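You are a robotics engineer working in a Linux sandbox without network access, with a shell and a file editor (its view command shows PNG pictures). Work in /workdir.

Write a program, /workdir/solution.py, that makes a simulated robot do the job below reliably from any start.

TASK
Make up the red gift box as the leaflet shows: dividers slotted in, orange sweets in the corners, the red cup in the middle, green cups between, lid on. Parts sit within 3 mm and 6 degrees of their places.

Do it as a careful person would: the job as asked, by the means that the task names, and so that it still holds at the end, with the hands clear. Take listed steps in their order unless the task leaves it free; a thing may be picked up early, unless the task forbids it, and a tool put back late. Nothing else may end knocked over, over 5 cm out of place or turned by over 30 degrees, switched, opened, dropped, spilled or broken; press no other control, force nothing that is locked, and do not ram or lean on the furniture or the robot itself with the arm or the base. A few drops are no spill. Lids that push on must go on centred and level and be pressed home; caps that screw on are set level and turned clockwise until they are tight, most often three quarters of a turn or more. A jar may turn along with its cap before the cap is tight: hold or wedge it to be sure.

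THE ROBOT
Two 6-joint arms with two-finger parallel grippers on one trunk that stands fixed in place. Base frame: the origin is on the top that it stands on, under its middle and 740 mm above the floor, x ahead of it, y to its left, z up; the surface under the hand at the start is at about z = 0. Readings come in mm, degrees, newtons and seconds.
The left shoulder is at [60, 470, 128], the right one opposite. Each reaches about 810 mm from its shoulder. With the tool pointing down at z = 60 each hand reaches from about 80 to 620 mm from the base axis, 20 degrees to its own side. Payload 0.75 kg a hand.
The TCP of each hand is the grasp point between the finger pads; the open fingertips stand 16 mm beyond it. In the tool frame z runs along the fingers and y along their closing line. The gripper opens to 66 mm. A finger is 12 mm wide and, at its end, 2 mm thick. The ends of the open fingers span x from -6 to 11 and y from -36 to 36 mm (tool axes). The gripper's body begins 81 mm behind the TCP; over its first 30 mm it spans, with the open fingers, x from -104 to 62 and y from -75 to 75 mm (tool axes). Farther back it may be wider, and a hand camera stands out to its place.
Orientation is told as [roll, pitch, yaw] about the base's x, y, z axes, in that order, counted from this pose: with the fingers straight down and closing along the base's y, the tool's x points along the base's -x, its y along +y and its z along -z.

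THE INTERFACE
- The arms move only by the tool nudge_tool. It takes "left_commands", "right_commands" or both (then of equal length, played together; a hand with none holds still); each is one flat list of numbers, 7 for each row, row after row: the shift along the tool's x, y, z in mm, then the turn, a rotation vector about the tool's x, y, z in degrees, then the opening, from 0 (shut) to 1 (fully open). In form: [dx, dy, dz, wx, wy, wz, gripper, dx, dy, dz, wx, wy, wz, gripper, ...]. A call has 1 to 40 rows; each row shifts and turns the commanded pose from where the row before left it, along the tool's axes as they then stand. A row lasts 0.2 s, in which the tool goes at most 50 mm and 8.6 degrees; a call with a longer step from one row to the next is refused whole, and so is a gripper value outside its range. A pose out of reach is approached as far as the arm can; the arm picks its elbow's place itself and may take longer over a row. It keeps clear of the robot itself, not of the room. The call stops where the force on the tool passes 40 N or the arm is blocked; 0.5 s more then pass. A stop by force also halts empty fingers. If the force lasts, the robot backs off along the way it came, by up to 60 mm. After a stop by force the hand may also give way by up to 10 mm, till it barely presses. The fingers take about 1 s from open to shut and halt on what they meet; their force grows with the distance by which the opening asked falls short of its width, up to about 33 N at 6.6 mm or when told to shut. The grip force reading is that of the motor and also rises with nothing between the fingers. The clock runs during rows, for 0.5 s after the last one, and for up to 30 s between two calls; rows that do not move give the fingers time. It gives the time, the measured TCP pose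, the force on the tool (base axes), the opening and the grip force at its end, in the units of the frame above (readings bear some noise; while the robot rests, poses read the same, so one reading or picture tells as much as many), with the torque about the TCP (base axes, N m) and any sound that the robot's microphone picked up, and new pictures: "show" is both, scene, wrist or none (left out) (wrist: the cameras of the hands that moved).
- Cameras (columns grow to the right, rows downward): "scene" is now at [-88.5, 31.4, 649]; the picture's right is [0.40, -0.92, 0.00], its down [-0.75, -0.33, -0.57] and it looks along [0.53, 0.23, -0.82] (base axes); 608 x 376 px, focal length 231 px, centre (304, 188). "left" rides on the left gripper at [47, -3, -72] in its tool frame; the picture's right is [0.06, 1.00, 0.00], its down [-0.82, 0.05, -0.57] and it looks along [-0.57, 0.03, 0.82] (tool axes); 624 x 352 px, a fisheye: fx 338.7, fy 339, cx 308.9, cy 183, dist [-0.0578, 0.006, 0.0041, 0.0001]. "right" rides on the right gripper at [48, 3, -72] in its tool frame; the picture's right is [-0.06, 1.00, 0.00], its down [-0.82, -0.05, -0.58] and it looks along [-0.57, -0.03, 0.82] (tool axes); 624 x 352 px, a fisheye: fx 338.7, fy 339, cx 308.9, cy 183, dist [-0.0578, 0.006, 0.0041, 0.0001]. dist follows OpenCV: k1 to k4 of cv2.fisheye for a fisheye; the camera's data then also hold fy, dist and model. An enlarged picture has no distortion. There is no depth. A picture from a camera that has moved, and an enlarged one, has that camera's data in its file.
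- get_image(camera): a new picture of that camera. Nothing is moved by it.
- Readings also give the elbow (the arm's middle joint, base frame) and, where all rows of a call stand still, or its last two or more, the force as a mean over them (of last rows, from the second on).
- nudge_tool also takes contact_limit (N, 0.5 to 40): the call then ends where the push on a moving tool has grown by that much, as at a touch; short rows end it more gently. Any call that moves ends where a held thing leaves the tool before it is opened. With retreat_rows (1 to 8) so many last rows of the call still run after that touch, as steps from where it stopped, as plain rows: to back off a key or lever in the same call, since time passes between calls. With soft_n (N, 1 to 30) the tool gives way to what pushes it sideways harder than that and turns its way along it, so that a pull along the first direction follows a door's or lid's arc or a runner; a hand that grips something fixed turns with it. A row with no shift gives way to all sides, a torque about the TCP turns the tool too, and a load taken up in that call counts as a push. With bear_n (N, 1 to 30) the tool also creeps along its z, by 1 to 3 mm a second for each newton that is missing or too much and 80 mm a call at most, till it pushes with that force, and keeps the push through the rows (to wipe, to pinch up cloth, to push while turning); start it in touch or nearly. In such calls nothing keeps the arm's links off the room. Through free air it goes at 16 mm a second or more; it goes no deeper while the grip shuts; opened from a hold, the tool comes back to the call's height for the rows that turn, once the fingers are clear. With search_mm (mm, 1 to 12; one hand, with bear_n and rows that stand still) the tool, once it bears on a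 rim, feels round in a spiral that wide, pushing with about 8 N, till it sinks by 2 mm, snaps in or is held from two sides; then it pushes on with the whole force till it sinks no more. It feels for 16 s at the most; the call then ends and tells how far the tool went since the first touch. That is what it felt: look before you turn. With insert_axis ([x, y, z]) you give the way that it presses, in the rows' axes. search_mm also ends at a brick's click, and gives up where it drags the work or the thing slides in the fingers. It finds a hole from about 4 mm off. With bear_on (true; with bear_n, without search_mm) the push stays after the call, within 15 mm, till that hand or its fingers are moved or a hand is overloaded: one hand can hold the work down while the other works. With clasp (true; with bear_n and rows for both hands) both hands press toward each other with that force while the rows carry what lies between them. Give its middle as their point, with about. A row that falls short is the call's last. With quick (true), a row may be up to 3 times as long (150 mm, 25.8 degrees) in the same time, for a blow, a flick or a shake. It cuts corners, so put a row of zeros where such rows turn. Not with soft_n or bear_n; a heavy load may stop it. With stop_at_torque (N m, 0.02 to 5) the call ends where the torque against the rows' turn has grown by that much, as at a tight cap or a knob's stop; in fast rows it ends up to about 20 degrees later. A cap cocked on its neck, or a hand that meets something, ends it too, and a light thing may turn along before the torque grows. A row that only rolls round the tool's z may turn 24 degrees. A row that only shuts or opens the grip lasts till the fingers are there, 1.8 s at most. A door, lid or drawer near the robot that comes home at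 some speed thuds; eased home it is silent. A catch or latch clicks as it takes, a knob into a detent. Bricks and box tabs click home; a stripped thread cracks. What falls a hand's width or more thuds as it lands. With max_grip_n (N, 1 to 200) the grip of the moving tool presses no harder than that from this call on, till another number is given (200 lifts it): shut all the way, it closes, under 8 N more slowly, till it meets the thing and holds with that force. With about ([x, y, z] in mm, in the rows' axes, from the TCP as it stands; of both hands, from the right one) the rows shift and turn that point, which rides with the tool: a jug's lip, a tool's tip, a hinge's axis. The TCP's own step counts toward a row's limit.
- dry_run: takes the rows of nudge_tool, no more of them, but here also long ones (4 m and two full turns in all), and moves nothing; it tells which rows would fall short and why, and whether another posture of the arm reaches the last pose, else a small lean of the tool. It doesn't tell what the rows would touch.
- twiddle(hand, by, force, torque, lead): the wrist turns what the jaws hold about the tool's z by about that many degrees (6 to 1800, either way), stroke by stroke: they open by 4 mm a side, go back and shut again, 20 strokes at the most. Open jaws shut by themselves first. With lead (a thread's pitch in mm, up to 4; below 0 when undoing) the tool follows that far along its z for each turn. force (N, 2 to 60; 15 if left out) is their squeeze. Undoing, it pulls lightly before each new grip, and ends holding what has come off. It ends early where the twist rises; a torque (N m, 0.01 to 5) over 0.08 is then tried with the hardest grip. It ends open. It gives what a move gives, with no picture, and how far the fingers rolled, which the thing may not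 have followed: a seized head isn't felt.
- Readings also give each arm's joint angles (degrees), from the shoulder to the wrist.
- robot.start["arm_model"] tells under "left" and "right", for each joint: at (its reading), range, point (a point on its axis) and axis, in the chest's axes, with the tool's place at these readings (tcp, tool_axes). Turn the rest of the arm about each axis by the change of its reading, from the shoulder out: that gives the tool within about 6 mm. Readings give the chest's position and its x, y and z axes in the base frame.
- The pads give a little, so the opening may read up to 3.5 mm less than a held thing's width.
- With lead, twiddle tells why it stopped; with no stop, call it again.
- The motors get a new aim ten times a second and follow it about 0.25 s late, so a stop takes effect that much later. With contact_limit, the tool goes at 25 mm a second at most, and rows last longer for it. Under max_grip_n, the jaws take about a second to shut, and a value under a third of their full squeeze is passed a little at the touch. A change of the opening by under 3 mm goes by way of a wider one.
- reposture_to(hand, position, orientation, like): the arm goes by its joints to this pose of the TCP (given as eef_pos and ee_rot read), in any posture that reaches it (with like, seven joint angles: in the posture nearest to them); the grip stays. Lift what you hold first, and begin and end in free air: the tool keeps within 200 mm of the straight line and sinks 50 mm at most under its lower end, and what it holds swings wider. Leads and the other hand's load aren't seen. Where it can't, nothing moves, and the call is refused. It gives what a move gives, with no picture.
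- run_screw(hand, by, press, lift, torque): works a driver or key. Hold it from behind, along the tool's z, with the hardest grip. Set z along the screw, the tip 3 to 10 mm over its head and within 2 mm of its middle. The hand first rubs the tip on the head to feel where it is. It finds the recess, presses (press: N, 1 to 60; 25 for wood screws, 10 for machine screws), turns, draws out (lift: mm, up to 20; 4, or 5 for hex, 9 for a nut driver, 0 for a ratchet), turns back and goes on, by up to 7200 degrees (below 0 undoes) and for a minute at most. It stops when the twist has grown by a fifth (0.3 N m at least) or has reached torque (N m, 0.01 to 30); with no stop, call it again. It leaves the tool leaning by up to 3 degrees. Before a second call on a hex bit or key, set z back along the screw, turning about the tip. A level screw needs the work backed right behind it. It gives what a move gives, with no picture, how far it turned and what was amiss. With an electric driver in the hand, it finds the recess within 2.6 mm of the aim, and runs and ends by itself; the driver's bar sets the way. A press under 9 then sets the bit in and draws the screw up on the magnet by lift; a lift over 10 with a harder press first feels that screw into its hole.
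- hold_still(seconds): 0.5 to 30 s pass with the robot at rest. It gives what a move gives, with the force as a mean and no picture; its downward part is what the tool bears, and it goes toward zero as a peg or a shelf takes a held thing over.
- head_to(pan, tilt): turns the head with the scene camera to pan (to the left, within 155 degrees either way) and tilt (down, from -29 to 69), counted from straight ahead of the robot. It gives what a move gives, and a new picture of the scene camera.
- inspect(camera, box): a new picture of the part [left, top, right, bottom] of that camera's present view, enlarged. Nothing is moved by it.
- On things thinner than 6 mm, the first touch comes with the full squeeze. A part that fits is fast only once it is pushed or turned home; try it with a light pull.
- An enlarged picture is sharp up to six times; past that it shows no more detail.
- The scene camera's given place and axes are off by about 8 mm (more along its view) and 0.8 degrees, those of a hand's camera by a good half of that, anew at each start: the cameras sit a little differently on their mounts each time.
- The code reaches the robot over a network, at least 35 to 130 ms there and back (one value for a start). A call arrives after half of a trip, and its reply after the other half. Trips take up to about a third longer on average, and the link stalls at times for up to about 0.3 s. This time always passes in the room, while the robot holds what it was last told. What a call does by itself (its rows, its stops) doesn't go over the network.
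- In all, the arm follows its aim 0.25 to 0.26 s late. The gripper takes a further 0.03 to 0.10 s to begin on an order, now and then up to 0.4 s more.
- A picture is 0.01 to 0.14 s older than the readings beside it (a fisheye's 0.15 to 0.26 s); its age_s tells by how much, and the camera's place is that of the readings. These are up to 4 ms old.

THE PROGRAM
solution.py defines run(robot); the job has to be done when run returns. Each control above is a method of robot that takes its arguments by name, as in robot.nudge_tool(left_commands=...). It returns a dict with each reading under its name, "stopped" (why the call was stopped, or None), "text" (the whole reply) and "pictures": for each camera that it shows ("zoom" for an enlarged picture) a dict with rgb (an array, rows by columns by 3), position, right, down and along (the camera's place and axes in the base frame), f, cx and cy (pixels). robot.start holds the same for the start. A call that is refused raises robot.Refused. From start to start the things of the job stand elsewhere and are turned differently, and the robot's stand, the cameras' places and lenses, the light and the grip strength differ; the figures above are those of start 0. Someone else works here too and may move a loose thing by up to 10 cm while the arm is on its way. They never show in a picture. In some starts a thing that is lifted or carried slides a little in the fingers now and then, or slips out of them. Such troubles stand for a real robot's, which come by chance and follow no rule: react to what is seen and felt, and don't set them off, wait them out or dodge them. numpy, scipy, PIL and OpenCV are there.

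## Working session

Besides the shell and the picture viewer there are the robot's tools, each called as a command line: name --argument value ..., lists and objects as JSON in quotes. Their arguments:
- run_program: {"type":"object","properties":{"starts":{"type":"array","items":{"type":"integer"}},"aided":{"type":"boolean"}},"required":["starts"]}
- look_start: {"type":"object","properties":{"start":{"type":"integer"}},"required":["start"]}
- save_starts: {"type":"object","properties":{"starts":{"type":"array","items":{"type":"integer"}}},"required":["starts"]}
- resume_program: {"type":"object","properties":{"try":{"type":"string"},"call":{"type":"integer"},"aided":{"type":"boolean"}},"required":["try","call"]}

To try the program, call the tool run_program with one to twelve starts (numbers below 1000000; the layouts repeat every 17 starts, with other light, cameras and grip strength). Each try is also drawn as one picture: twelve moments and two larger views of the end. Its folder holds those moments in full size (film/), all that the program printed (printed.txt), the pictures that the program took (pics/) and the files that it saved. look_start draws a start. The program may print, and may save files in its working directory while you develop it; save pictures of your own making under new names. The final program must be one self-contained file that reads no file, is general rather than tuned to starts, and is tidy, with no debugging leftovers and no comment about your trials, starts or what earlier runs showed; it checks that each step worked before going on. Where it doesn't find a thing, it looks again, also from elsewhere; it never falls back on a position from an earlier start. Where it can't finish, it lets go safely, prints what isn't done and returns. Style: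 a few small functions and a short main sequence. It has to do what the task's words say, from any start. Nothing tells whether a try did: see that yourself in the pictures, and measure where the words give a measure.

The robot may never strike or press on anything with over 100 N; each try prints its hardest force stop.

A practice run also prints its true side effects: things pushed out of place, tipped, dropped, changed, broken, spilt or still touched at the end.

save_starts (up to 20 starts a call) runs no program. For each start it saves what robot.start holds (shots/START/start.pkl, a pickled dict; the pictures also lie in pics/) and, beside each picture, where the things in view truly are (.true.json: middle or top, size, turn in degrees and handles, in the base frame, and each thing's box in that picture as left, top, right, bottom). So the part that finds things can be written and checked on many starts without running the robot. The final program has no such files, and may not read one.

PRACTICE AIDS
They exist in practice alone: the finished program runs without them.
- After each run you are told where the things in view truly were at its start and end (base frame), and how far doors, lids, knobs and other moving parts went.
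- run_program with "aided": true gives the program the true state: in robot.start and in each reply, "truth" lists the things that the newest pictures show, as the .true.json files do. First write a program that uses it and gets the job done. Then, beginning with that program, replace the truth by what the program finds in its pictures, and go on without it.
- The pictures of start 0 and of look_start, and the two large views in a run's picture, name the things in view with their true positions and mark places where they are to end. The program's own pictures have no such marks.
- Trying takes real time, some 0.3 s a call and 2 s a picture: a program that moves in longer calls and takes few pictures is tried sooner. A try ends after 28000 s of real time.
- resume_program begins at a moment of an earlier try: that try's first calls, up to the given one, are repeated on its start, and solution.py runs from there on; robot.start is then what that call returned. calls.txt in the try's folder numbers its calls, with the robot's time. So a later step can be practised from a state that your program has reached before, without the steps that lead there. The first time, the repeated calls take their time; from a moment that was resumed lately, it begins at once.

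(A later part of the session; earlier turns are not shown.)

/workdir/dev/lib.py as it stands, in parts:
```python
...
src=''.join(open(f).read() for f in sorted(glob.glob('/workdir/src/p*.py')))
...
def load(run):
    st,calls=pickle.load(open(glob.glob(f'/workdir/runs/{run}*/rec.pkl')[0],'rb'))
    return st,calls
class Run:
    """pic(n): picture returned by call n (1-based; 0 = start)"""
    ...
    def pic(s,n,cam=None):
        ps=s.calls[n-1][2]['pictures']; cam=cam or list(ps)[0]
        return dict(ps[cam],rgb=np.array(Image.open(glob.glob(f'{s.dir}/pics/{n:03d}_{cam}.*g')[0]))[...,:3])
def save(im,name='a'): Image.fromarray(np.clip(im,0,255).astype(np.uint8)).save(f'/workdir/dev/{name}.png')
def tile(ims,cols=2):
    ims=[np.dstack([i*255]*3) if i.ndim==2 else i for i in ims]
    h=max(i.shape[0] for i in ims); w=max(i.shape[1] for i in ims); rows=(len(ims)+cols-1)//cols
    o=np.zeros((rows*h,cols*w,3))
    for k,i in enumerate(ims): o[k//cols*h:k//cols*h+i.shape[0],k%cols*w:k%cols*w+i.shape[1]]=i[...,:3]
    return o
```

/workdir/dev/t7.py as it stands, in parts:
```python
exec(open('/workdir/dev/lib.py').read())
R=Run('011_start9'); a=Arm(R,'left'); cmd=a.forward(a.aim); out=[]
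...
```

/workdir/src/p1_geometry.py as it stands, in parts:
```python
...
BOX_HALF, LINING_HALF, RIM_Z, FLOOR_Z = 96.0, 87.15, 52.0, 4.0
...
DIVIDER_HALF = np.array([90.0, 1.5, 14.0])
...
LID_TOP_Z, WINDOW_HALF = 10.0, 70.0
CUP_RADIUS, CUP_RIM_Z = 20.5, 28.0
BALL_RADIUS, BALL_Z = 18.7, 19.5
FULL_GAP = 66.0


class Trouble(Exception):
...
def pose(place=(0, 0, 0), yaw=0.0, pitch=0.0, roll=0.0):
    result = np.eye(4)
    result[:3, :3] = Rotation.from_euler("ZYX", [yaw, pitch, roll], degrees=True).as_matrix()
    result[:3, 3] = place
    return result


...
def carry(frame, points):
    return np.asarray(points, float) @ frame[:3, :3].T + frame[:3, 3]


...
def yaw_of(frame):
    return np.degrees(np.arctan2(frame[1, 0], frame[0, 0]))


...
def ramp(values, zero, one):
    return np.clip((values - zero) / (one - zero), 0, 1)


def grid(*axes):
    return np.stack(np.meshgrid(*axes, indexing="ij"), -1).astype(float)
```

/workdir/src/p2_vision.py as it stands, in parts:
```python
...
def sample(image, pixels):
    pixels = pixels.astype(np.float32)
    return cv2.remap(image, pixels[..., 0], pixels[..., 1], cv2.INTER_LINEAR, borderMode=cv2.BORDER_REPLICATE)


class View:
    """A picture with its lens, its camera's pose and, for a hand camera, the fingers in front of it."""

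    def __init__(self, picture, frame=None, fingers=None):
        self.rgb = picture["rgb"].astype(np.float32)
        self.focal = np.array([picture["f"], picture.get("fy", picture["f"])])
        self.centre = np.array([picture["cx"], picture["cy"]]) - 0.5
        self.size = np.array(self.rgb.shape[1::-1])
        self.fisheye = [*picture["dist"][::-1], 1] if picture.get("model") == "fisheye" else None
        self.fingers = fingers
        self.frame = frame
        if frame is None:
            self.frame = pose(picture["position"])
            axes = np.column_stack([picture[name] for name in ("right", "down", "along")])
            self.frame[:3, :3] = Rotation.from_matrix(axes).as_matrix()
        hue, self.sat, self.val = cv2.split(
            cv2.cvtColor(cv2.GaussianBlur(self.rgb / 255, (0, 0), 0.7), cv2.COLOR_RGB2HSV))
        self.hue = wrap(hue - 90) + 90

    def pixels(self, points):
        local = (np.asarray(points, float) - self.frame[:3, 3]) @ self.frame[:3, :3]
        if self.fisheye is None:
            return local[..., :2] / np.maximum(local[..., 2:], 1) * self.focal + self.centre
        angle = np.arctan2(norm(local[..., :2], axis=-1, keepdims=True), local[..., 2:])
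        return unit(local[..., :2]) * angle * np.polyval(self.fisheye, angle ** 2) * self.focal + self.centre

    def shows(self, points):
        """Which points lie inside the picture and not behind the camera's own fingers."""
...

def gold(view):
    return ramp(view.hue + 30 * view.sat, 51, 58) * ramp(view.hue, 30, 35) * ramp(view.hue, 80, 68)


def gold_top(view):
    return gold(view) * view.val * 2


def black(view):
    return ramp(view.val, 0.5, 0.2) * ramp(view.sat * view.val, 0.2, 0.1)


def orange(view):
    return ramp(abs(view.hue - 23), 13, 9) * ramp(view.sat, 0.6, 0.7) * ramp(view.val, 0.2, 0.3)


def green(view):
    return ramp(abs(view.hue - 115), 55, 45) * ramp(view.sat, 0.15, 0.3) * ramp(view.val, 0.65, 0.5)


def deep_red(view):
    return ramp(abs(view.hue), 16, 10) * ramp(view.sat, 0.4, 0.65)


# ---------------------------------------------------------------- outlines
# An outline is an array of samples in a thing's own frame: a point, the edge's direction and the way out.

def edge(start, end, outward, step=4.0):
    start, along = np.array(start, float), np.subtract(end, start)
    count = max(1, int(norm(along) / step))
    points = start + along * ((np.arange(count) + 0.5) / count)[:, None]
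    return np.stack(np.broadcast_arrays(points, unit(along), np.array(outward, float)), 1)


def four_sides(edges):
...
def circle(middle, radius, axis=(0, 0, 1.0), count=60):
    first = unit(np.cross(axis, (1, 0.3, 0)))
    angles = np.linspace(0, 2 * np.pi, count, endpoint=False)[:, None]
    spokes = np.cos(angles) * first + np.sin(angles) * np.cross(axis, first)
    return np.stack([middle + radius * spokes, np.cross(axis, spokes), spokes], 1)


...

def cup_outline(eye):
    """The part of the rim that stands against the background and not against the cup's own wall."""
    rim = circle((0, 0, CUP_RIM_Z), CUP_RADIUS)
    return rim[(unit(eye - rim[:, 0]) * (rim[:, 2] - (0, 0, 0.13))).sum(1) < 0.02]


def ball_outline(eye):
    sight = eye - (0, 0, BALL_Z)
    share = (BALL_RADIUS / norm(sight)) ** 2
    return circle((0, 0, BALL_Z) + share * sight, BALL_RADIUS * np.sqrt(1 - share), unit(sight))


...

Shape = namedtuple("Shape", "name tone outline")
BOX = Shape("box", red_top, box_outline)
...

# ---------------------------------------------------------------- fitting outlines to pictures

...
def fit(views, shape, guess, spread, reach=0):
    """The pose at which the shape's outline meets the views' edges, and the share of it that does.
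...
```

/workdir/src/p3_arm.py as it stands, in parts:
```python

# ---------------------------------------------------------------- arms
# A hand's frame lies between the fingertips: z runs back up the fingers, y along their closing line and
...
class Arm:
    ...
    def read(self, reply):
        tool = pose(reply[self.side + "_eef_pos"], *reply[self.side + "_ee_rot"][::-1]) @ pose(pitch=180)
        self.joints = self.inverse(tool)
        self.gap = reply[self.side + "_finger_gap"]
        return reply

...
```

```bash
cd /workdir && ls runs/013_start29/pics/*.png runs/008_start21/pics/*zoom.png | tr '\n' ' '; python3 - <<'E'
import re
s=open('dev/lib.py').read()
s=s.replace('''        ps=s.calls[n-1][2]['pictures']; cam=cam or list(ps)[0]
        return dict(ps[cam],rgb=np.array(Image.open(glob.glob(f'{s.dir}/pics/{n:03d}_{cam}.*g')[0]))[...,:3])''','''        ps=s.calls[n-1][2]['pictures']; cam=cam or list(ps)[0]
        ns=[i+1 for i,c in enumerate(s.calls) if isinstance(c[2],dict) and cam in c[2]['pictures']]
        fs=sorted((f for f in glob.glob(f'{s.dir}/pics/*_{cam}.png') if '/000_' not in f),key=lambda f:int(os.path.basename(f).split('_')[0]))
        return dict(ps[cam],rgb=np.array(Image.open(fs[ns.index(n)]))[...,:3])
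    def shots(s,camera): return [i+1 for i,c in enumerate(s.calls) if c[1].get('camera')==camera]''')
open('dev/lib.py','w').write(s)
E
cat > dev/t8.py <<'E'
exec(open('/workdir/dev/lib.py').read())
ims=[]
for run in ('012_start26','013_start29','013_start30','010_start24'):
    R=Run(run); vs=[View(R.pic(n)) for n in R.shots('scene')[:4]]
    P=grid(np.arange(660,-60,-1.5),np.arange(500,-500,-1.5),[25])[:,:,0]
    im=np.zeros(P.shape)
    for v in vs: m=v.shows(P); im[m]=sample(v.rgb,v.pixels(P))[m]
    ims.append(im)
save(tile(ims))
E
python3 dev/t8.py
```

```text
runs/008_start21/pics/007_zoom.png runs/008_start21/pics/008_zoom.png runs/008_start21/pics/009_zoom.png runs/008_start21/pics/010_zoom.png runs/008_start21/pics/011_zoom.png runs/013_start29/pics/000_left.png runs/013_start29/pics/000_right.png runs/013_start29/pics/000_scene.png runs/013_start29/pics/006_scene.png runs/013_start29/pics/007_zoom.png runs/013_start29/pics/008_zoom.png runs/013_start29/pics/009_zoom.png runs/013_start29/pics/010_zoom.png 
```

View /workdir/dev/a.png

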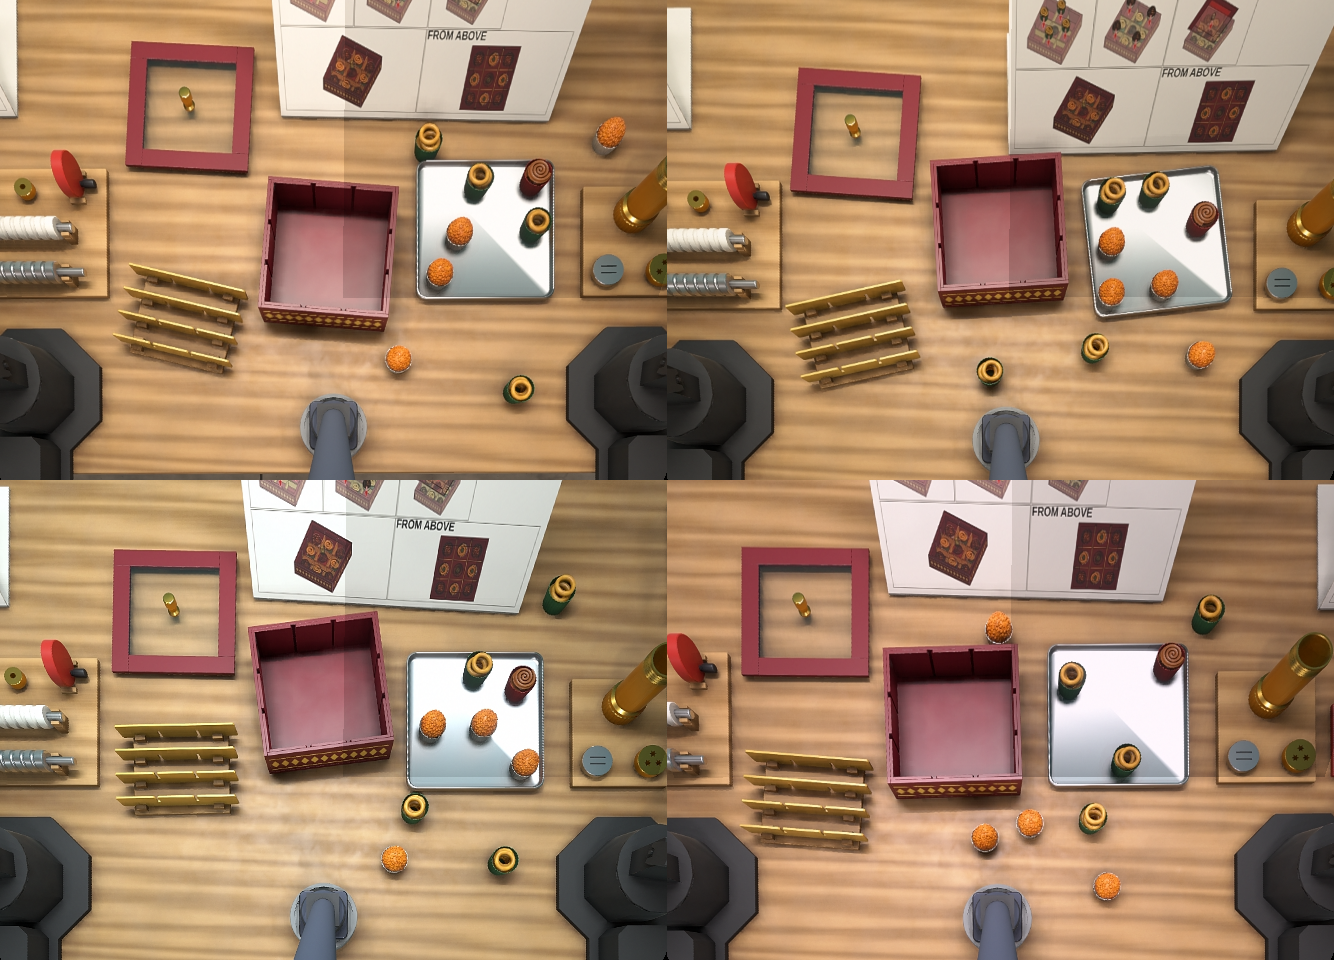

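```bash
cd /workdir && cat > dev/t8.py <<'E'
exec(open('/workdir/dev/lib.py').read())
ims=[]
for run in ('013_start30','010_start24'):
    R=Run(run); vs=[View(R.pic(n)) for n in R.shots('scene')[:4]]
    P=grid(np.arange(620,0,-1.5),np.arange(480,-480,-1.5),[25])[:,:,0]
    for tones in ((deep_red,green,orange),(red_top,gold_top,gold)):
        im=np.zeros(P.shape)
        for v in vs: m=v.shows(P); im[m]=sample(np.dstack([t(v) for t in tones]).astype('f4'),v.pixels(P))[m]
        ims.append(im*(255 if tones[0]==deep_red else (140,140,255)))
save(tile(ims))
v=vs[1]
for x in (280,340):
    print(*['%d/%d/%d'%(v.hue[y,x],v.sat[y,x]*100,v.val[y,x]*100) for y in range(52+(x-280)//12,84+(x-280)//12)])
v=View(R.pic(71)); print(*['%d/%d/%d'%(v.hue[60,x],v.sat[60,x]*100,v.val[60,x]*100) for x in range(296,324,2)]);print(*['%d/%d/%d'%(v.hue[210,x],v.sat[210,x]*100,v.val[210,x]*100) for x in range(292,312,2)])
E
python3 dev/t8.py
```

```text
27/43/73 27/43/74 27/42/76 27/43/77 29/44/76 35/44/79 42/38/94 46/37/99 45/42/91 39/61/67 36/71/60 34/71/59 33/72/57 33/72/53 33/73/49 33/74/45 34/74/43 33/72/40 32/71/36 31/71/30 29/69/26 28/64/26 27/60/28 26/58/30 25/57/32 25/54/35 25/51/37 25/49/40 24/48/42 25/47/48 26/43/60 27/43/68
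27/42/73 27/42/74 26/42/76 27/43/76 30/43/76 37/39/85 45/31/96 47/32/92 39/49/71 35/68/56 33/72/55 32/70/54 32/67/52 31/67/45 31/71/37 31/75/33 32/73/33 31/70/34 30/64/35 28/59/35 27/57/34 26/58/33 26/58/34 26/58/35 26/58/35 26/56/36 26/53/40 25/52/44 25/48/52 26/47/57 26/46/62 26/45/65
29/54/45 28/53/44 29/54/44 29/55/43 35/60/49 40/55/74 42/59/78 42/59/78 42/55/78 38/53/60 30/52/43 28/48/44 27/48/43 27/48/45
33/40/89 33/41/89 37/43/88 47/43/93 52/43/94 48/44/94 39/47/85 31/46/81 30/45/81 30/45/80
```

View /workdir/dev/a.png

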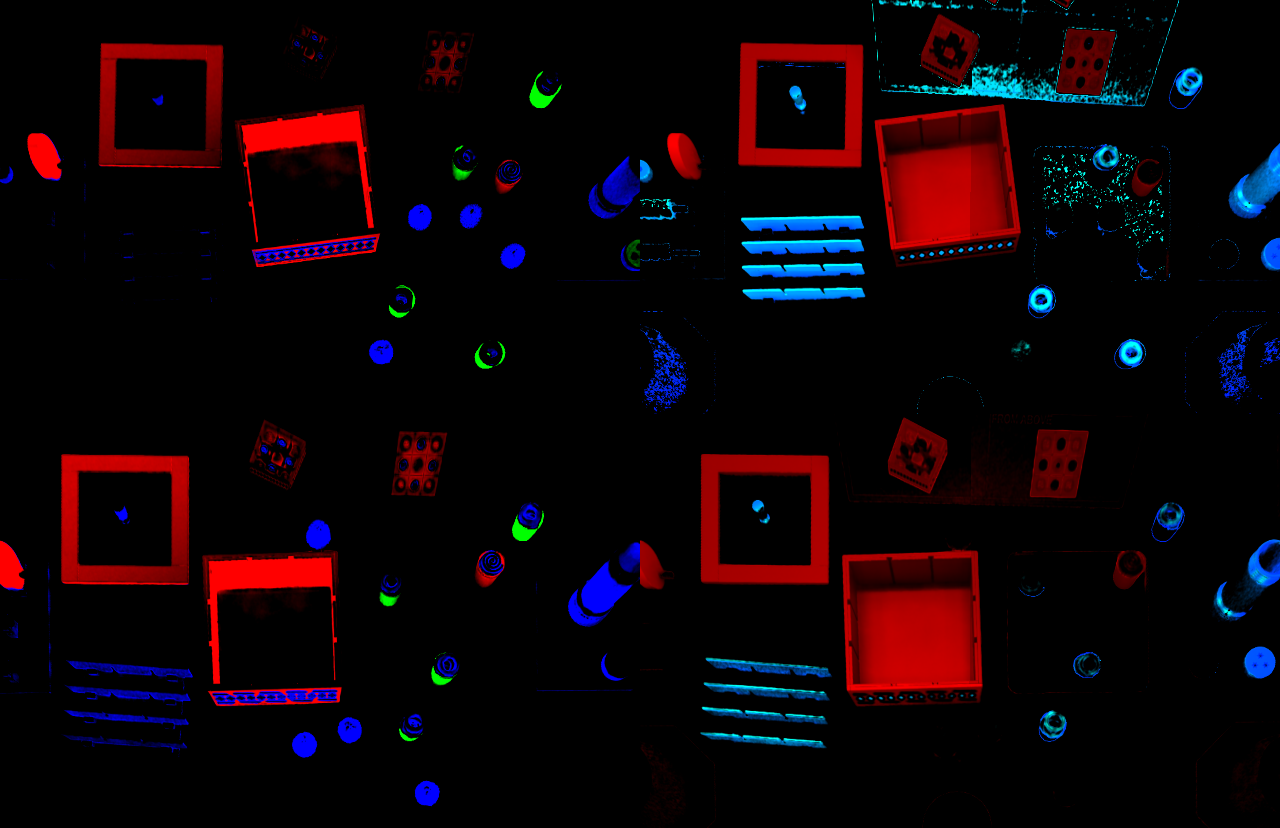

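```bash
cd /workdir && cat > dev/t9.py <<'E'
exec(open('/workdir/dev/lib.py').read())
def wood(p):
    rgb=p['rgb'].astype('f4'); h,s,v=cv2.split(cv2.cvtColor(rgb/255,cv2.COLOR_RGB2HSV))
    m=(abs(h-31)<14)&(abs(s-.45)<.2)&(abs(v-.7)<.25); r=np.median(rgb[m]/rgb[m][:,:1],0); return '%.2f %.2f (%.2f)'%(r[1],r[2],m.mean())
for s in range(0,17,2):
    st=pickle.load(open(f'shots/{s}/start.pkl','rb')); print(s,*[wood(st['pictures'][c]) for c in ('scene','left','right')],sep=' | ')
for run in ('013_start30','010_start24'):
    R=Run(run); print(wood(R.start['pictures']['scene']),*[wood(R.pic(n)) for n in R.shots('scene')],sep=' | ')
for c in ('left','right'): print(wood(R.start['pictures'][c]),*[wood(R.pic(n)) for n in R.shots(c)[::2]],sep=' | ')
ims=[]
for n in (120,130,140):
    ims.append(cv2.resize(R.pic(n)['rgb'][40:190,235:385],None,fx=2.7,fy=2.7,interpolation=cv2.INTER_CUBIC))
for n,y,x in ((6,112,163),(6,213,196),(8,525-376,343),(8,583-376,295),(8,722-376,245),(8,541-376,35)):
    ims.append(cv2.resize(R.pic(n)['rgb'][y-30:y+30,x-30:x+30],(405,405),interpolation=cv2.INTER_CUBIC))
save(tile(ims,3))
E
python3 dev/t9.py
```

```text
0 | 0.79 0.54 (0.30) | 0.78 0.54 (0.23) | 0.83 0.60 (0.22)
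2 | 0.79 0.54 (0.34) | 0.79 0.55 (0.32) | 0.74 0.49 (0.20)
4 | 0.78 0.53 (0.39) | 0.78 0.54 (0.28) | 0.81 0.57 (0.25)
6 | 0.78 0.53 (0.36) | 0.78 0.54 (0.24) | 0.78 0.53 (0.21)
8 | 0.80 0.56 (0.32) | 0.73 0.49 (0.21) | 0.78 0.54 (0.21)
10 | 0.80 0.56 (0.37) | 0.82 0.59 (0.35) | 0.78 0.55 (0.23)
12 | 0.79 0.55 (0.32) | 0.80 0.57 (0.33) | 0.78 0.54 (0.18)
14 | 0.78 0.55 (0.34) | 0.78 0.54 (0.32) | 0.77 0.54 (0.20)
16 | 0.79 0.55 (0.41) | 0.79 0.58 (0.31) | 0.78 0.55 (0.37)
0.83 0.60 (0.34) | 0.83 0.61 (0.53) | 0.84 0.62 (0.56) | 0.81 0.57 (0.37) | 0.83 0.59 (0.51)
0.76 0.55 (0.32) | 0.77 0.57 (0.55) | 0.77 0.58 (0.54) | 0.74 0.53 (0.40) | 0.76 0.55 (0.52) | 0.77 0.60 (0.30)
0.80 0.59 (0.27) | 0.80 0.59 (0.30) | 0.79 0.56 (0.15) | 0.78 0.55 (0.24) | 0.78 0.55 (0.19) | 0.79 0.56 (0.25) | 0.79 0.56 (0.24) | 0.79 0.57 (0.40) | 0.79 0.57 (0.39)
0.80 0.60 (0.22) | 0.80 0.60 (0.21) | 0.79 0.58 (0.18) | 0.80 0.61 (0.14) | 0.79 0.58 (0.24) | 0.80 0.59 (0.24) | 0.81 0.61 (0.59) | 0.79 0.58 (0.24) | 0.81 0.62 (0.24)
```

View /workdir/dev/a.png

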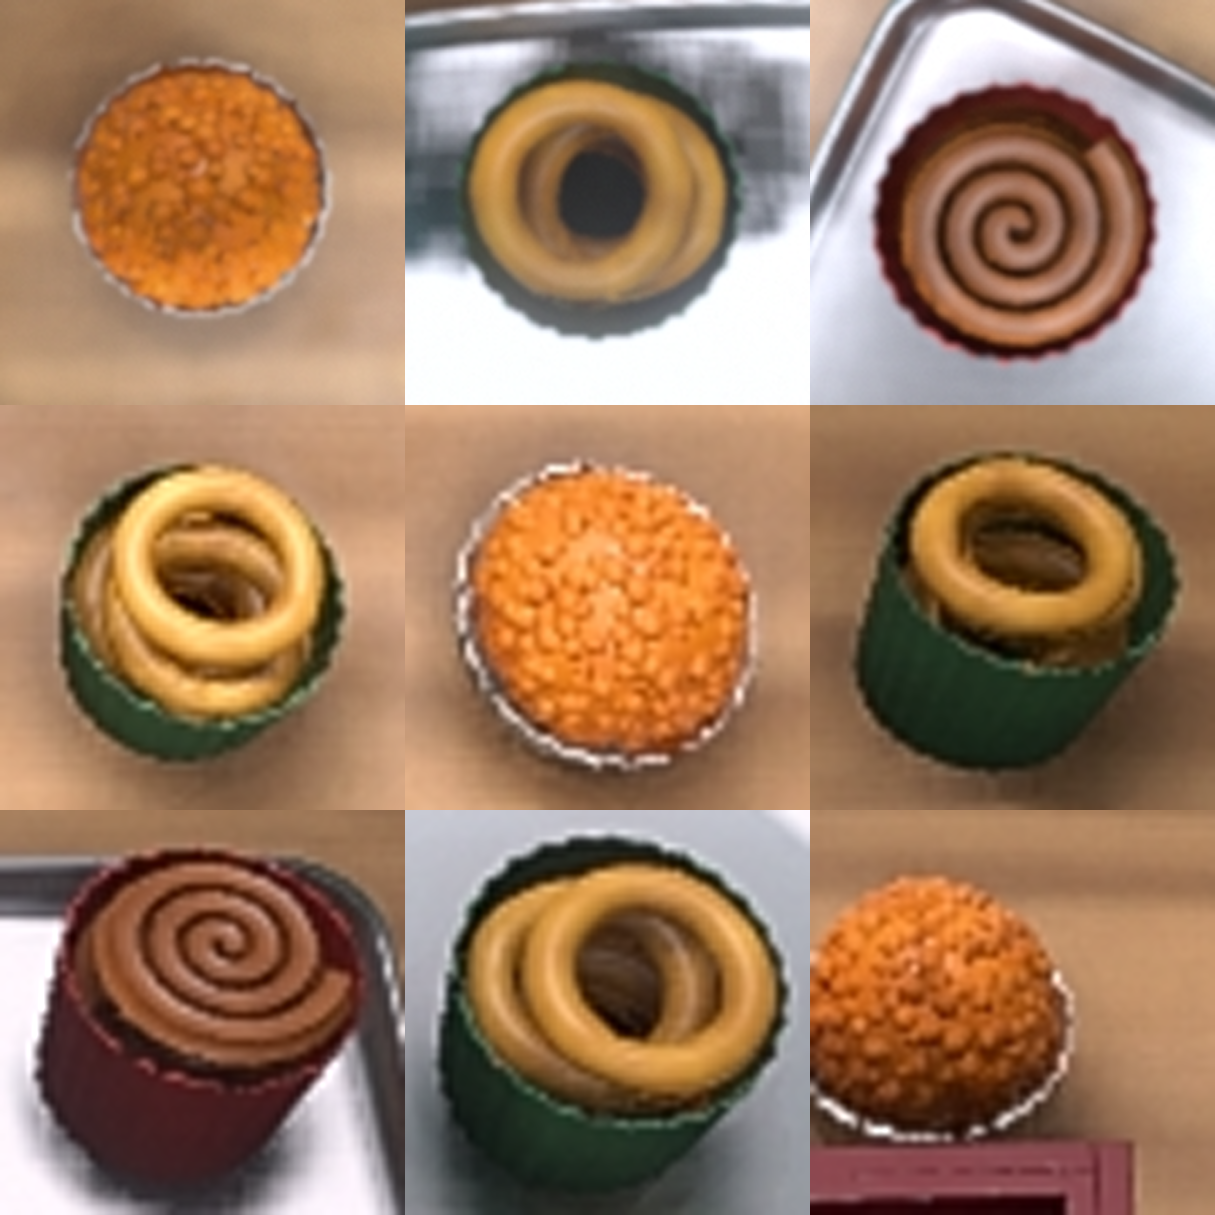

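```bash
cd /workdir && python3 - <<'E'
s=open('src/p2_vision.py').read()
def rep(a,b):
    global s
    assert s.count(a)==1,a
    s=s.replace(a,b)
rep('''class View:
''','''def white_balance(picture):
    """The colour gains that give the wooden worktop its usual shade in this camera."""
    rgb = picture["rgb"].astype(np.float32)
    wood = rgb[(abs(cv2.cvtColor(rgb / 255, cv2.COLOR_RGB2HSV) - (31, 0.45, 0.7)) < (14, 0.2, 0.25)).all(-1)]
    return WOOD_COLOUR / np.median(wood / wood[:, :1], 0) if len(wood) > 5000 else np.ones(3)


class View:
''')
rep('''picture, frame=None, fingers=None):
        self.rgb = picture["rgb"].astype(np.float32)''','''picture, gains=1.0, frame=None, fingers=None):
        self.rgb = (picture["rgb"] * gains).astype(np.float32)''')
a=s.index('def gold(view)'); b=s.index('# ---------------------------------------------------------------- outlines')
s=s[:a]+'''def gold(view):
    return (ramp(view.hue + 30 * view.sat, 50, 56) * ramp(view.hue, 29, 34) * ramp(view.hue, 80, 68)
            * ramp(view.sat, 0.1, 0.2))


def gold_top(view):
    return gold(view) * ramp(view.hue, 30, 46) * view.val * 2


def black(view):
    return ramp(view.val, 0.5, 0.2) * ramp(view.sat * view.val, 0.2, 0.1)


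def orange(view):
    return ramp(abs(view.hue - 24), 11, 8) * ramp(view.sat, 0.55, 0.68) * ramp(view.val, 0.3, 0.5)


def green(view):
    return ramp(abs(view.hue - 120), 55, 45) * ramp(view.sat, 0.15, 0.3) * ramp(view.val, 0.65, 0.5)


def deep_red(view):
    return ramp(abs(view.hue), 16, 10) * ramp(view.sat, 0.35, 0.55) * ramp(view.val, 0.6, 0.45)


def green_rim(view):
    return 0.7 * green(view) + ramp(view.val, 0.8, 0.2)


def red_rim(view):
    return 0.7 * deep_red(view) + ramp(view.val, 0.8, 0.2)


'''+s[b:]
a=s.index('def cup_outline'); b=s.index('def ball_outline')
s=s[:a]+'''def crest_outline(eye):
    """A divider's narrow top face."""
    _, y, z = DIVIDER_HALF
    half = np.vstack([edge((-88, y, z), (88, y, z), (0, 1, 0)), edge((89, -1, z), (89, 1, z), (1, 0, 0), 0.4)])
    return np.vstack([half, half * (-1, -1, 1)])


def divider_outline(eye):
    """A divider's silhouette, less the stretch that the fingers cover."""
    x, y, z = DIVIDER_HALF
    half = np.vstack([edge((14, 0, z), (87, 0, z), (0, 0, 1)), edge((8, 0, -z), (87, 0, -z), (0, 0, -1)),
                      edge((x, 0, -11), (x, 0, 11), (1, 0, 0), 2)])
    outline = np.vstack([half, half * (-1, 1, 1)])
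    outline[:, 0, 1] = -y * np.sign(eye[1] * ((eye - outline[:, 0]) * outline[:, 2]).sum(1))
    return outline


def cup_outline(eye):
    """The arcs of the rim and of the foot that stand against the background."""
    rim, foot = circle((0, 0, CUP_RIM_Z), CUP_RADIUS), circle((0, 0, 0), CUP_FOOT_RADIUS)
    wall = rim[:, 2] - (0, 0, (CUP_RADIUS - CUP_FOOT_RADIUS) / CUP_RIM_Z)
    facing = ((eye - rim[:, 0]) * wall).sum(1) > 0
    return np.vstack([rim[~facing], foot[facing]])


'''+s[b:]
a=s.index('Shape = namedtuple'); b=s.index('# ---------------------------------------------------------------- fitting')
s=s[:a]+'''# A footprint tells, for points of a thing's top view, where its colour has to be and where it must not.

def box_footprint(x, y):
    out = np.maximum(abs(x), abs(y))
    return abs(out - 90) < 4, abs(out - 102) < 4


def lid_footprint(x, y):
    out = np.maximum(abs(x), abs(y))
    return abs(out - 83) < 11, (abs(out - 102) < 4) | (abs(out - 60) < 8)


def divider_footprint(x, y):
    out = np.maximum((abs(x) - 88) / 4, abs(y))
    return out < 1.6, abs(out - 5) < 2


def sweet_footprint(x, y):
    return np.hypot(x, y) < 23, abs(np.hypot(x, y) - 38) < 4


Shape = namedtuple("Shape", "name tone outline colour footprint height yaws", defaults=[None] * 4)
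FINGERS = Shape("fingers", black, finger_outline)
BOX = Shape("box", red_top, box_outline, red_top, box_footprint, RIM_Z, range(-45, 45, 3))
LID = Shape("lid", red_top, lid_outline, red_top, lid_footprint, LID_TOP_Z, range(-45, 45, 3))
DIVIDER = Shape("divider", gold_top, crest_outline, gold_top, divider_footprint, 14, range(30, 150))
LIFTED_DIVIDER = Shape("divider", gold, divider_outline)
RED_CUP = Shape("red cup", red_rim, cup_outline, deep_red, sweet_footprint, 12, [0])
GREEN_CUP = Shape("green cup", green_rim, cup_outline, green, sweet_footprint, 12, [0])
LADDU = Shape("orange sweet", orange, ball_outline, orange, sweet_footprint, 21, [0])


'''+s[b:]
s+='''def likely_places(views, shape, level, count):
    """The poses at this level where a top view of the worktop matches the shape's footprint best."""
    points = grid(np.arange(-60, 660, 2), np.arange(-520, 520, 2), [level + shape.height])[:, :, 0]
    top = np.zeros(points.shape[:2], np.float32)
    for view in views:
        top = np.where(view.shows(points), sample(shape.colour(view).astype(np.float32), view.pixels(points)), top)
    patch = grid(np.arange(-150, 151, 2), np.arange(-150, 151, 2), [0])[:, :, 0]
    scores, yaws = np.zeros_like(top), np.zeros_like(top)
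    for yaw in shape.yaws:
        on, off = shape.footprint(*np.moveaxis(carry(pose(yaw=-yaw), patch)[..., :2], -1, 0))
        match = cv2.filter2D(top, -1, on / on.sum() - off / off.sum())
        yaws[match > scores] = yaw
        scores = np.maximum(scores, match)
    for _ in range(count):
        at = np.unravel_index(scores.argmax(), scores.shape)
        if scores[at] > 0.08:
            frame = pose((*points[at][:2], level), yaws[at])
            scores[(abs(carry(inv(frame), points)[..., :2]) < (150 if shape is DIVIDER else 28, 28)).all(-1)] = 0
            yield frame, scores[at]


'''
open('src/p2_vision.py','w').write(s)
s=open('src/p1_geometry.py').read()
rep("CUP_RADIUS, CUP_RIM_Z = 20.5, 28.0","CUP_RADIUS, CUP_FOOT_RADIUS, CUP_RIM_Z = 20.5, 17.0, 28.0")
rep("FULL_GAP = 66.0\n","FULL_GAP = 66.0\nWOOD_COLOUR = np.array([1.0, 0.79, 0.55])\n")
open('src/p1_geometry.py','w').write(s)
E
cat >> dev/lib.py <<'E'
def draw(v,items,im=None):
    im=v.rgb.copy() if im is None else im
    for shape,F in items:
        o=shape.outline(carry(inv(F),v.frame[:3,3])); P=carry(F,o[:,0])
        for u in v.pixels(P)[v.shows(P)]: cv2.circle(im,tuple(int(x) for x in np.round(u*16)),10,(0,255,255),-1,cv2.LINE_AA,4)
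    return im
E
cat > dev/t10.py <<'E'
exec(open('/workdir/dev/lib.py').read())
import time
for run in ('012_start26','013_start29','013_start30','010_start24'):
    R=Run(run); g=white_balance(R.start['pictures']['scene']); vs=[View(R.pic(n),g) for n in R.shots('scene')[:4]]
    print(run)
    for sh,lv,n in ((BOX,0,2),(LID,0,2),(DIVIDER,22,6),(RED_CUP,2,4),(GREEN_CUP,2,6),(LADDU,2,8)):
        t=time.time(); o=[]
        for F,sc in list(likely_places(vs,sh,lv,n)):
            f=fit(vs,sh,F,(8,8,10,1,1,3) if sh is BOX else (8,8,1,.01,.01,2),8); o.append('%d,%d s%.2f f%.2f'%(*f.frame[:2,3],sc,f.share))
            if sh is BOX and len(o)==1: C=pose((*f.frame[:2,3],0),yaw_of(f.frame))@inv(f.frame)
        if sh is BOX:
            for v in vs: v.frame=C@v.frame
        print('  ',sh.name,'%.1fs'%(time.time()-t),*o,sep=' | ')
print([(t['name'][-6:],t['centre'][:2]) for t in R.calls[4][2]['truth']])
E
python3 dev/t10.py
```

```text
012_start26
   | box | 0.4s | 282,7 s0.00 f0.95 | 231,12 s0.00 f0.46
   | lid | 0.4s | 527,225 s0.00 f0.98 | 616,221 s0.00 f0.27
   | divider | 1.2s | 247,222 s0.00 f0.99 | 211,230 s0.00 f1.00 | 176,238 s0.00 f0.96 | 141,246 s0.00 f0.96 | 144,109 s0.00 f0.26 | 296,-486 s0.00 f0.14
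   | red cup | 0.2s | 371,-68 s0.00 f0.50 | 381,71 s0.00 f0.47 | 378,29 s0.00 f0.30 | 375,-15 s0.00 f0.36
   | green cup | 0.2s | 454,-143 s0.00 f0.48 | 334,-310 s0.00 f0.85 | 80,-285 s0.00 f1.00 | 395,-222 s0.00 f0.63 | 307,-287 s0.00 f0.17 | 66,-253 s0.00 f0.17
   | orange sweet | 0.3s | 472,-424 s0.00 f0.70 | 377,-475 s0.00 f0.22 | 261,-164 s0.00 f0.93 | 323,-194 s0.00 f0.75 | 129,-100 s0.00 f1.00 | 357,-451 s0.00 f0.35 | 420,-318 s0.00 f0.45 | 570,-23 s0.00 f0.33
013_start29
   | box | 0.5s | 318,2 s0.00 f0.88 | 265,0 s0.00 f0.43
   | lid | 0.4s | 486,227 s0.00 f0.98 | 483,189 s0.00 f0.42
   | divider | 1.1s | 187,229 s0.00 f1.00 | 222,237 s0.00 f1.00 | 116,214 s0.00 f0.95 | 151,222 s0.00 f0.96 | 282,-486 s0.00 f0.10 | 210,88 s0.00 f0.30
   | red cup | 0.2s | 410,76 s0.00 f0.45 | 419,-62 s0.00 f0.40 | 411,46 s0.00 f0.42 | 413,24 s0.00 f0.39
   | green cup | 0.2s | 373,-166 s0.00 f0.70 | 382,-233 s0.00 f0.77 | 362,-219 s0.00 f0.23 | 350,-161 s0.00 f0.22 | 129,-139 s0.00 f0.18
   | orange sweet | 0.3s | 357,-486 s0.00 f0.23 | 134,-308 s0.00 f0.92 | 242,-252 s0.00 f0.77 | 308,-171 s0.00 f0.72 | 230,-170 s0.00 f0.95 | 336,-460 s0.00 f0.30 | 510,-122 s0.00 f0.25 | 359,-487 s0.00 f0.28
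013_start30
   | box | 0.4s | 346,19 s0.00 f0.88 | 446,236 s0.00 f0.23
   | lid | 0.4s | 489,251 s0.00 f0.98 | 656,248 s0.00 f0.39
   | divider | 1.1s | 258,239 s0.00 f1.00 | 294,241 s0.00 f1.00 | 222,238 s0.00 f0.96 | 186,238 s0.00 f0.96 | 224,108 s0.00 f0.26 | 261,111 s0.00 f0.27
   | red cup | 0.2s | 433,99 s0.00 f0.55 | 451,-39 s0.00 f0.62 | 439,47 s0.00 f0.37 | 444,13 s0.00 f0.44
   | green cup | 0.2s | 508,-349 s0.00 f0.72 | 93,-260 s0.00 f1.00 | 472,-333 s0.00 f0.15 | 174,-124 s0.00 f0.97 | 71,-231 s0.00 f0.17 | 499,-312 s0.00 f0.18
   | orange sweet | 0.3s | 356,-456 s0.00 f0.30 | 305,-153 s0.00 f0.88 | 245,-296 s0.00 f0.86 | 96,-93 s0.00 f0.95 | 308,-232 s0.00 f0.77 | 340,-435 s0.00 f0.35 | 363,-461 s0.00 f0.28 | 564,16 s0.00 f0.31
010_start24
   | box | 0.4s | 289,68 s0.00 f0.89 | 466,295 s0.00 f0.50
   | lid | 0.4s | 469,297 s0.00 f0.97 | 470,249 s0.00 f0.37
   | divider | 1.0s | 166,288 s0.00 f0.96 | 202,286 s0.00 f1.00 | 130,291 s0.00 f0.95 | 238,283 s0.00 f1.00 | 173,435 s0.00 f0.16 | 309,-399 s0.00 f0.18
   | red cup | 0.2s | 389,4 s0.00 f0.32 | 381,144 s0.00 f0.57 | 385,34 s0.00 f0.28 | 303,-527 s0.00 f0.34
   | green cup | 0.2s | 461,-311 s0.00 f0.82 | 240,-187 s0.00 f0.98 | 353,-103 s0.00 f0.68 | 430,-292 s0.00 f0.25 | 206,-179 s0.00 f0.28 | 458,-298 s0.00 f0.25
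   | orange sweet | 0.3s | 360,-416 s0.00 f0.33 | 436,2 s0.00 f0.65 | 52,-159 s0.00 f0.98 | 124,23 s0.00 f0.93 | 146,-43 s0.00 f0.95 | 340,-393 s0.00 f0.32 | 554,64 s0.00 f0.33 | 402,-259 s0.00 f0.43
[('ft box', [290.0, 61.0]), ('ivider', [133.0, 285.0]), ('ivider', [169.0, 282.0]), ('ivider', [204.0, 279.0]), ('ivider', [240.0, 276.0]), (' laddu', [126.0, 18.0]), (' laddu', [51.0, -166.0]), (' laddu', [147.0, -50.0]), (' laddu', [437.0, -6.0]), (' rings', [238.0, -194.0]), (' rings', [359.0, -114.0]), (' rings', [460.0, -321.0]), (' rings', [153.0, -144.0]), (' coils', [386.0, -260.0]), ('ow lid', [471.0, 287.0]), ('barrel', [335.0, -415.0])]
```

```bash
cd /workdir && cat > dev/t11.py <<'E'
exec(open('/workdir/dev/lib.py').read())
ims=[]
for run,pts in (('013_start29',[(140,-143),(103,22)]),('013_start30',[(395,-222),(370,-290)]),('010_start24',[(152,-137),(385,-250)])):
    R=Run(run); g=white_balance(R.start['pictures']['scene']); vs=[View(R.pic(n),g) for n in R.shots('scene')[:4]]
    for p in pts:
        P=np.array([*p,15.]); v=[v for v in vs if v.shows(P)][-1]; x,y=v.pixels(P).astype(int); c=np.s_[y-32:y+32,x-32:x+32]
        col=[v.rgb[c],np.dstack([deep_red(v),green(v),orange(v)])[c]*255,np.dstack([ramp(v.hue,45,70),v.sat,v.val])[c]*255]
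        ims.append(cv2.resize(np.vstack(col),None,fx=3,fy=3,interpolation=0))
save(tile(ims,6))
E
python3 dev/t11.py
```

```text
(no output)
```

View /workdir/dev/a.png

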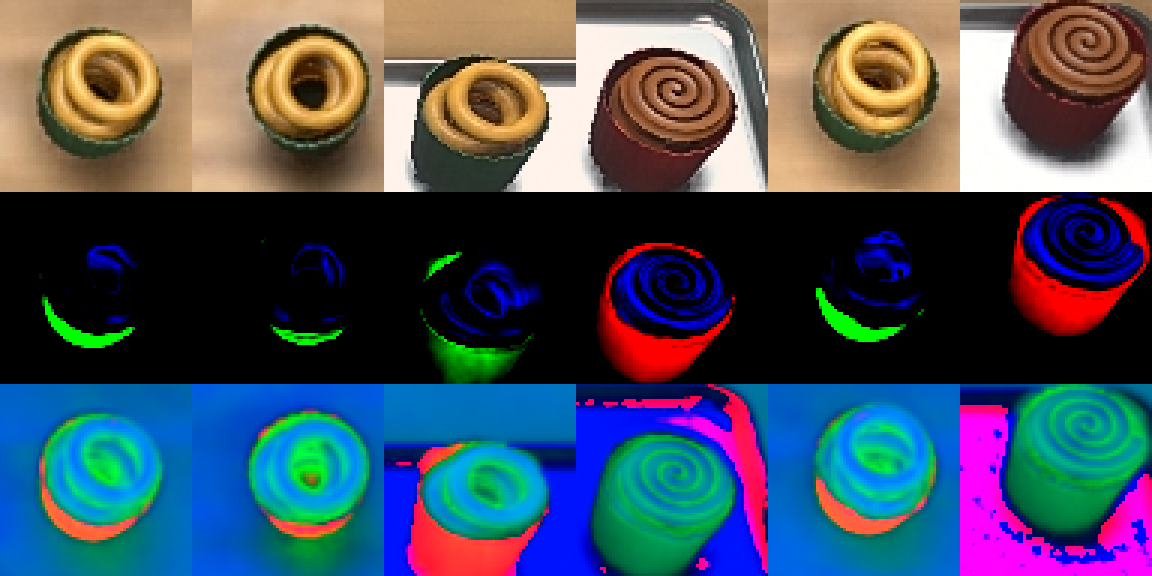

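```bash
cd /workdir && cat > dev/t10.py <<'E'
exec(open('/workdir/dev/lib.py').read())
def green(view): return ramp(abs(view.hue - 110), 60, 48) * ramp(view.sat, 0.12, 0.22) * ramp(view.val, 0.6, 0.45)
def rich(v): return np.maximum(ramp(v.sat,.5,.6),green(v))
SW=Shape('s',None,None,rich,sweet_footprint,17,[0])
import inspect
exec(src[src.index('def likely_places'):src.index('# ---------------------------------------------------------------- arms')].replace('yield frame, scores[at]','yield frame, sc').replace('            frame = pose','            sc=scores[at]; frame = pose'))
for run in ('012_start26','013_start29','013_start30','010_start24'):
    R=Run(run); g=white_balance(R.start['pictures']['scene']); vs=[View(R.pic(n),g) for n in R.shots('scene')[:4]]
    print(run)
    for F,sc in likely_places(vs,SW,2,22):
        if sc<.35: break
        v=max(vs,key=lambda v:-abs(v.pixels(F[:3,3])/v.size-.5).max())
        P=grid(np.arange(-24,25,1.5),np.arange(-24,25,1.5),[17])[:,:,0]; P=carry(F,P[norm(P[...,:2],axis=-1)<24])[None]
        u=v.pixels(P); fe=[sample(t.astype('f4'),u).mean() for t in (green(v),deep_red(v),orange(v),(abs(v.hue-36)<6)&(v.sat>.5)&(v.val>.45),(abs(v.hue-21)<7)&(v.sat>.45))]
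        print('  %4d %4d %.2f'%(*F[:2,3],sc),(100*np.array(fe)).astype(int),[int(100*fit([v],sh,F,(8,8,1,.01,.01,2),8).share) for sh in (GREEN_CUP,RED_CUP,LADDU)])
E
python3 dev/t10.py
```

```text
012_start26
   470 -420 0.87 [ 0  0 81  4 80] [20, 20, 66]
    76 -280 0.87 [22  0  2 41  0] [71, 60, 10]
   454 -144 0.82 [15  0  9 54  0] [30, 50, 18]
   328 -308 0.80 [22  0  3 38  0] [85, 60, 13]
   412  406 0.80 [ 0 11  1  0  5] [15, 16, 23]
   402 -308 0.78 [ 0 26 27  0 59] [58, 90, 45]
   358  -64 0.77 [ 0 96  0  0  0] [35, 50, 0]
   396 -220 0.74 [18  0  4 39  0] [63, 53, 15]
   254 -164 0.72 [ 0  0 65  0 57] [20, 20, 78]
   368   70 0.72 [ 0 94  0  0  0] [26, 45, 0]
   316 -194 0.71 [ 0  0 64  0 66] [48, 48, 76]
   122 -100 0.67 [ 0  0 60  4 29] [15, 15, 93]
   260 -496 0.66 [46  0  6 12  0] [42, 22, 26]
   560  -28 0.65 [ 0 12 27  0 76] [23, 48, 36]
   362  -26 0.61 [ 0 97  0  0  0] [36, 38, 0]
   368   34 0.59 [ 0 96  0  0  0] [25, 26, 0]
   180   50 0.58 [ 0  9  8  6 46] [30, 30, 13]
   364    6 0.57 [ 0 96  0  0  0] [25, 32, 0]
   378  470 0.56 [ 0  0 10 41  0] [36, 36, 28]
   384  398 0.55 [ 0 27  2  7  9] [16, 16, 26]
   182   78 0.53 [ 0  9 10  7 40] [28, 28, 21]
   344 -456 0.51 [ 0  0 54 71  0] [33, 33, 20]
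013_start29
   392  396 0.80 [ 0 20  1  0  5] [16, 18, 23]
   384 -232 0.77 [16  0  7 46  0] [68, 65, 21]
   132 -306 0.76 [ 0  0 68  0 50] [13, 13, 86]
   396   74 0.75 [ 0 96  0  0  0] [23, 41, 0]
   406  -60 0.74 [ 0 97  0  0  0] [30, 36, 0]
   374 -166 0.73 [16  0 10 45  0] [73, 70, 18]
   238 -252 0.72 [ 0  0 62  0 49] [20, 20, 76]
   140 -142 0.72 [11  0  3 51  0] [70, 53, 13]
   300 -172 0.72 [ 0  0 65  0 64] [56, 56, 75]
   210   58 0.71 [ 0 13  8  7 43] [20, 30, 18]
   226 -170 0.71 [ 0  0 61  3 38] [36, 36, 80]
   102   16 0.69 [ 6  0  2 41  1] [83, 71, 15]
   240 -514 0.64 [39  0  0  0  0] [46, 31, 26]
   502 -124 0.62 [ 0 13 22  0 73] [33, 38, 30]
   400   42 0.61 [ 0 97  0  0  0] [38, 40, 0]
   404  -20 0.60 [ 0 98  0  0  0] [23, 43, 0]
   220  -66 0.60 [ 0 14 12  8 43] [21, 40, 23]
   402   14 0.57 [ 0 95  0  0  0] [33, 41, 0]
   362  456 0.56 [ 0  0  9 34  0] [31, 31, 26]
   364  388 0.55 [ 0 32  1  6 10] [18, 18, 21]
   324 -466 0.53 [ 0  0 56 69  0] [26, 26, 23]
   338 -308 0.53 [ 0 22 14  0 54] [61, 70, 31]
013_start30
   244 -480 0.87 [34  0  4 11  0] [50, 40, 30]
   496 -342 0.86 [31  0  3 38  1] [53, 48, 8]
    90 -256 0.86 [24  0  2 38  0] [88, 65, 15]
   396  420 0.81 [ 0 17  1  0  4] [18, 21, 18]
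   420   94 0.76 [ 0 96  0  0  0] [21, 43, 0]
   172 -122 0.75 [19  0  5 34  1] [81, 58, 18]
   434  -38 0.73 [ 0 99  0  0  0] [30, 55, 0]
   384 -218 0.72 [17  0  8 44  3] [61, 60, 11]
   242 -290 0.71 [ 0  0 58  0 55] [35, 35, 73]
   298 -152 0.70 [ 0  0 62  0 65] [53, 53, 78]
    92  -94 0.69 [ 0  0 61 10 28] [13, 13, 88]
   298 -230 0.68 [ 0  0 57  0 67] [46, 46, 65]
   238   76 0.67 [ 0 22  8  6 40] [51, 55, 21]
   424   60 0.60 [ 0 98  0  0  0] [23, 38, 0]
   362 -286 0.60 [ 0 22 16  0 54] [70, 68, 30]
   432    0 0.60 [ 0 98  0  0  0] [15, 39, 0]
   326 -438 0.58 [ 0  0 57 68  0] [35, 35, 30]
   426   32 0.57 [ 0 98  0  0  0] [21, 26, 0]
   368  480 0.56 [ 0  0 10 38  0] [36, 36, 26]
   258  -62 0.53 [ 0 30  4  7 30] [25, 30, 10]
   368  412 0.53 [ 0 31  1  7 10] [20, 21, 16]
   244   10 0.53 [ 0 28  8  8 35] [32, 41, 25]
010_start24
   252 -452 0.92 [30  0  1  7  0] [48, 38, 25]
   466 -314 0.89 [30  0  3 29  0] [88, 75, 11]
   242 -188 0.84 [20  0  5 42  4] [93, 71, 18]
   406  482 0.81 [ 0 30  0  0  2] [16, 30, 10]
   448    4 0.75 [ 0  0 66  2 60] [33, 33, 66]
   382  144 0.74 [ 0 99  0  0  0] [41, 55, 0]
   408 -474 0.74 [0 0 0 0 0] [18, 18, 0]
   386    6 0.72 [ 0 97  0  0  0] [15, 29, 0]
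   124   22 0.72 [ 0  0 62  7 43] [41, 41, 91]
   154 -140 0.71 [12  0  7 49  1] [78, 78, 13]
    50 -162 0.71 [ 0  0 63  7 30] [5, 5, 98]
   148  -46 0.70 [ 0  0 60 12 28] [15, 15, 93]
   398 -258 0.66 [ 0 24 18  0 58] [41, 90, 46]
   362 -106 0.62 [23  0  5 29  8] [98, 66, 16]
   388   42 0.60 [ 0 98  0  0  0] [13, 31, 0]
   194   42 0.60 [ 0 17 13  6 62] [23, 33, 21]
   386  110 0.59 [ 0 98  0  0  0] [45, 45, 0]
   248 -520 0.59 [ 0 84  0  0  3] [21, 35, 0]
   386   82 0.58 [ 0 98  0  0  0] [38, 48, 0]
   336 -408 0.58 [ 0  0 52 65  0] [6, 6, 28]
   564   66 0.57 [ 0 12 22  0 72] [30, 45, 30]
   378  470 0.57 [ 0 49  2  2  7] [20, 28, 21]
```

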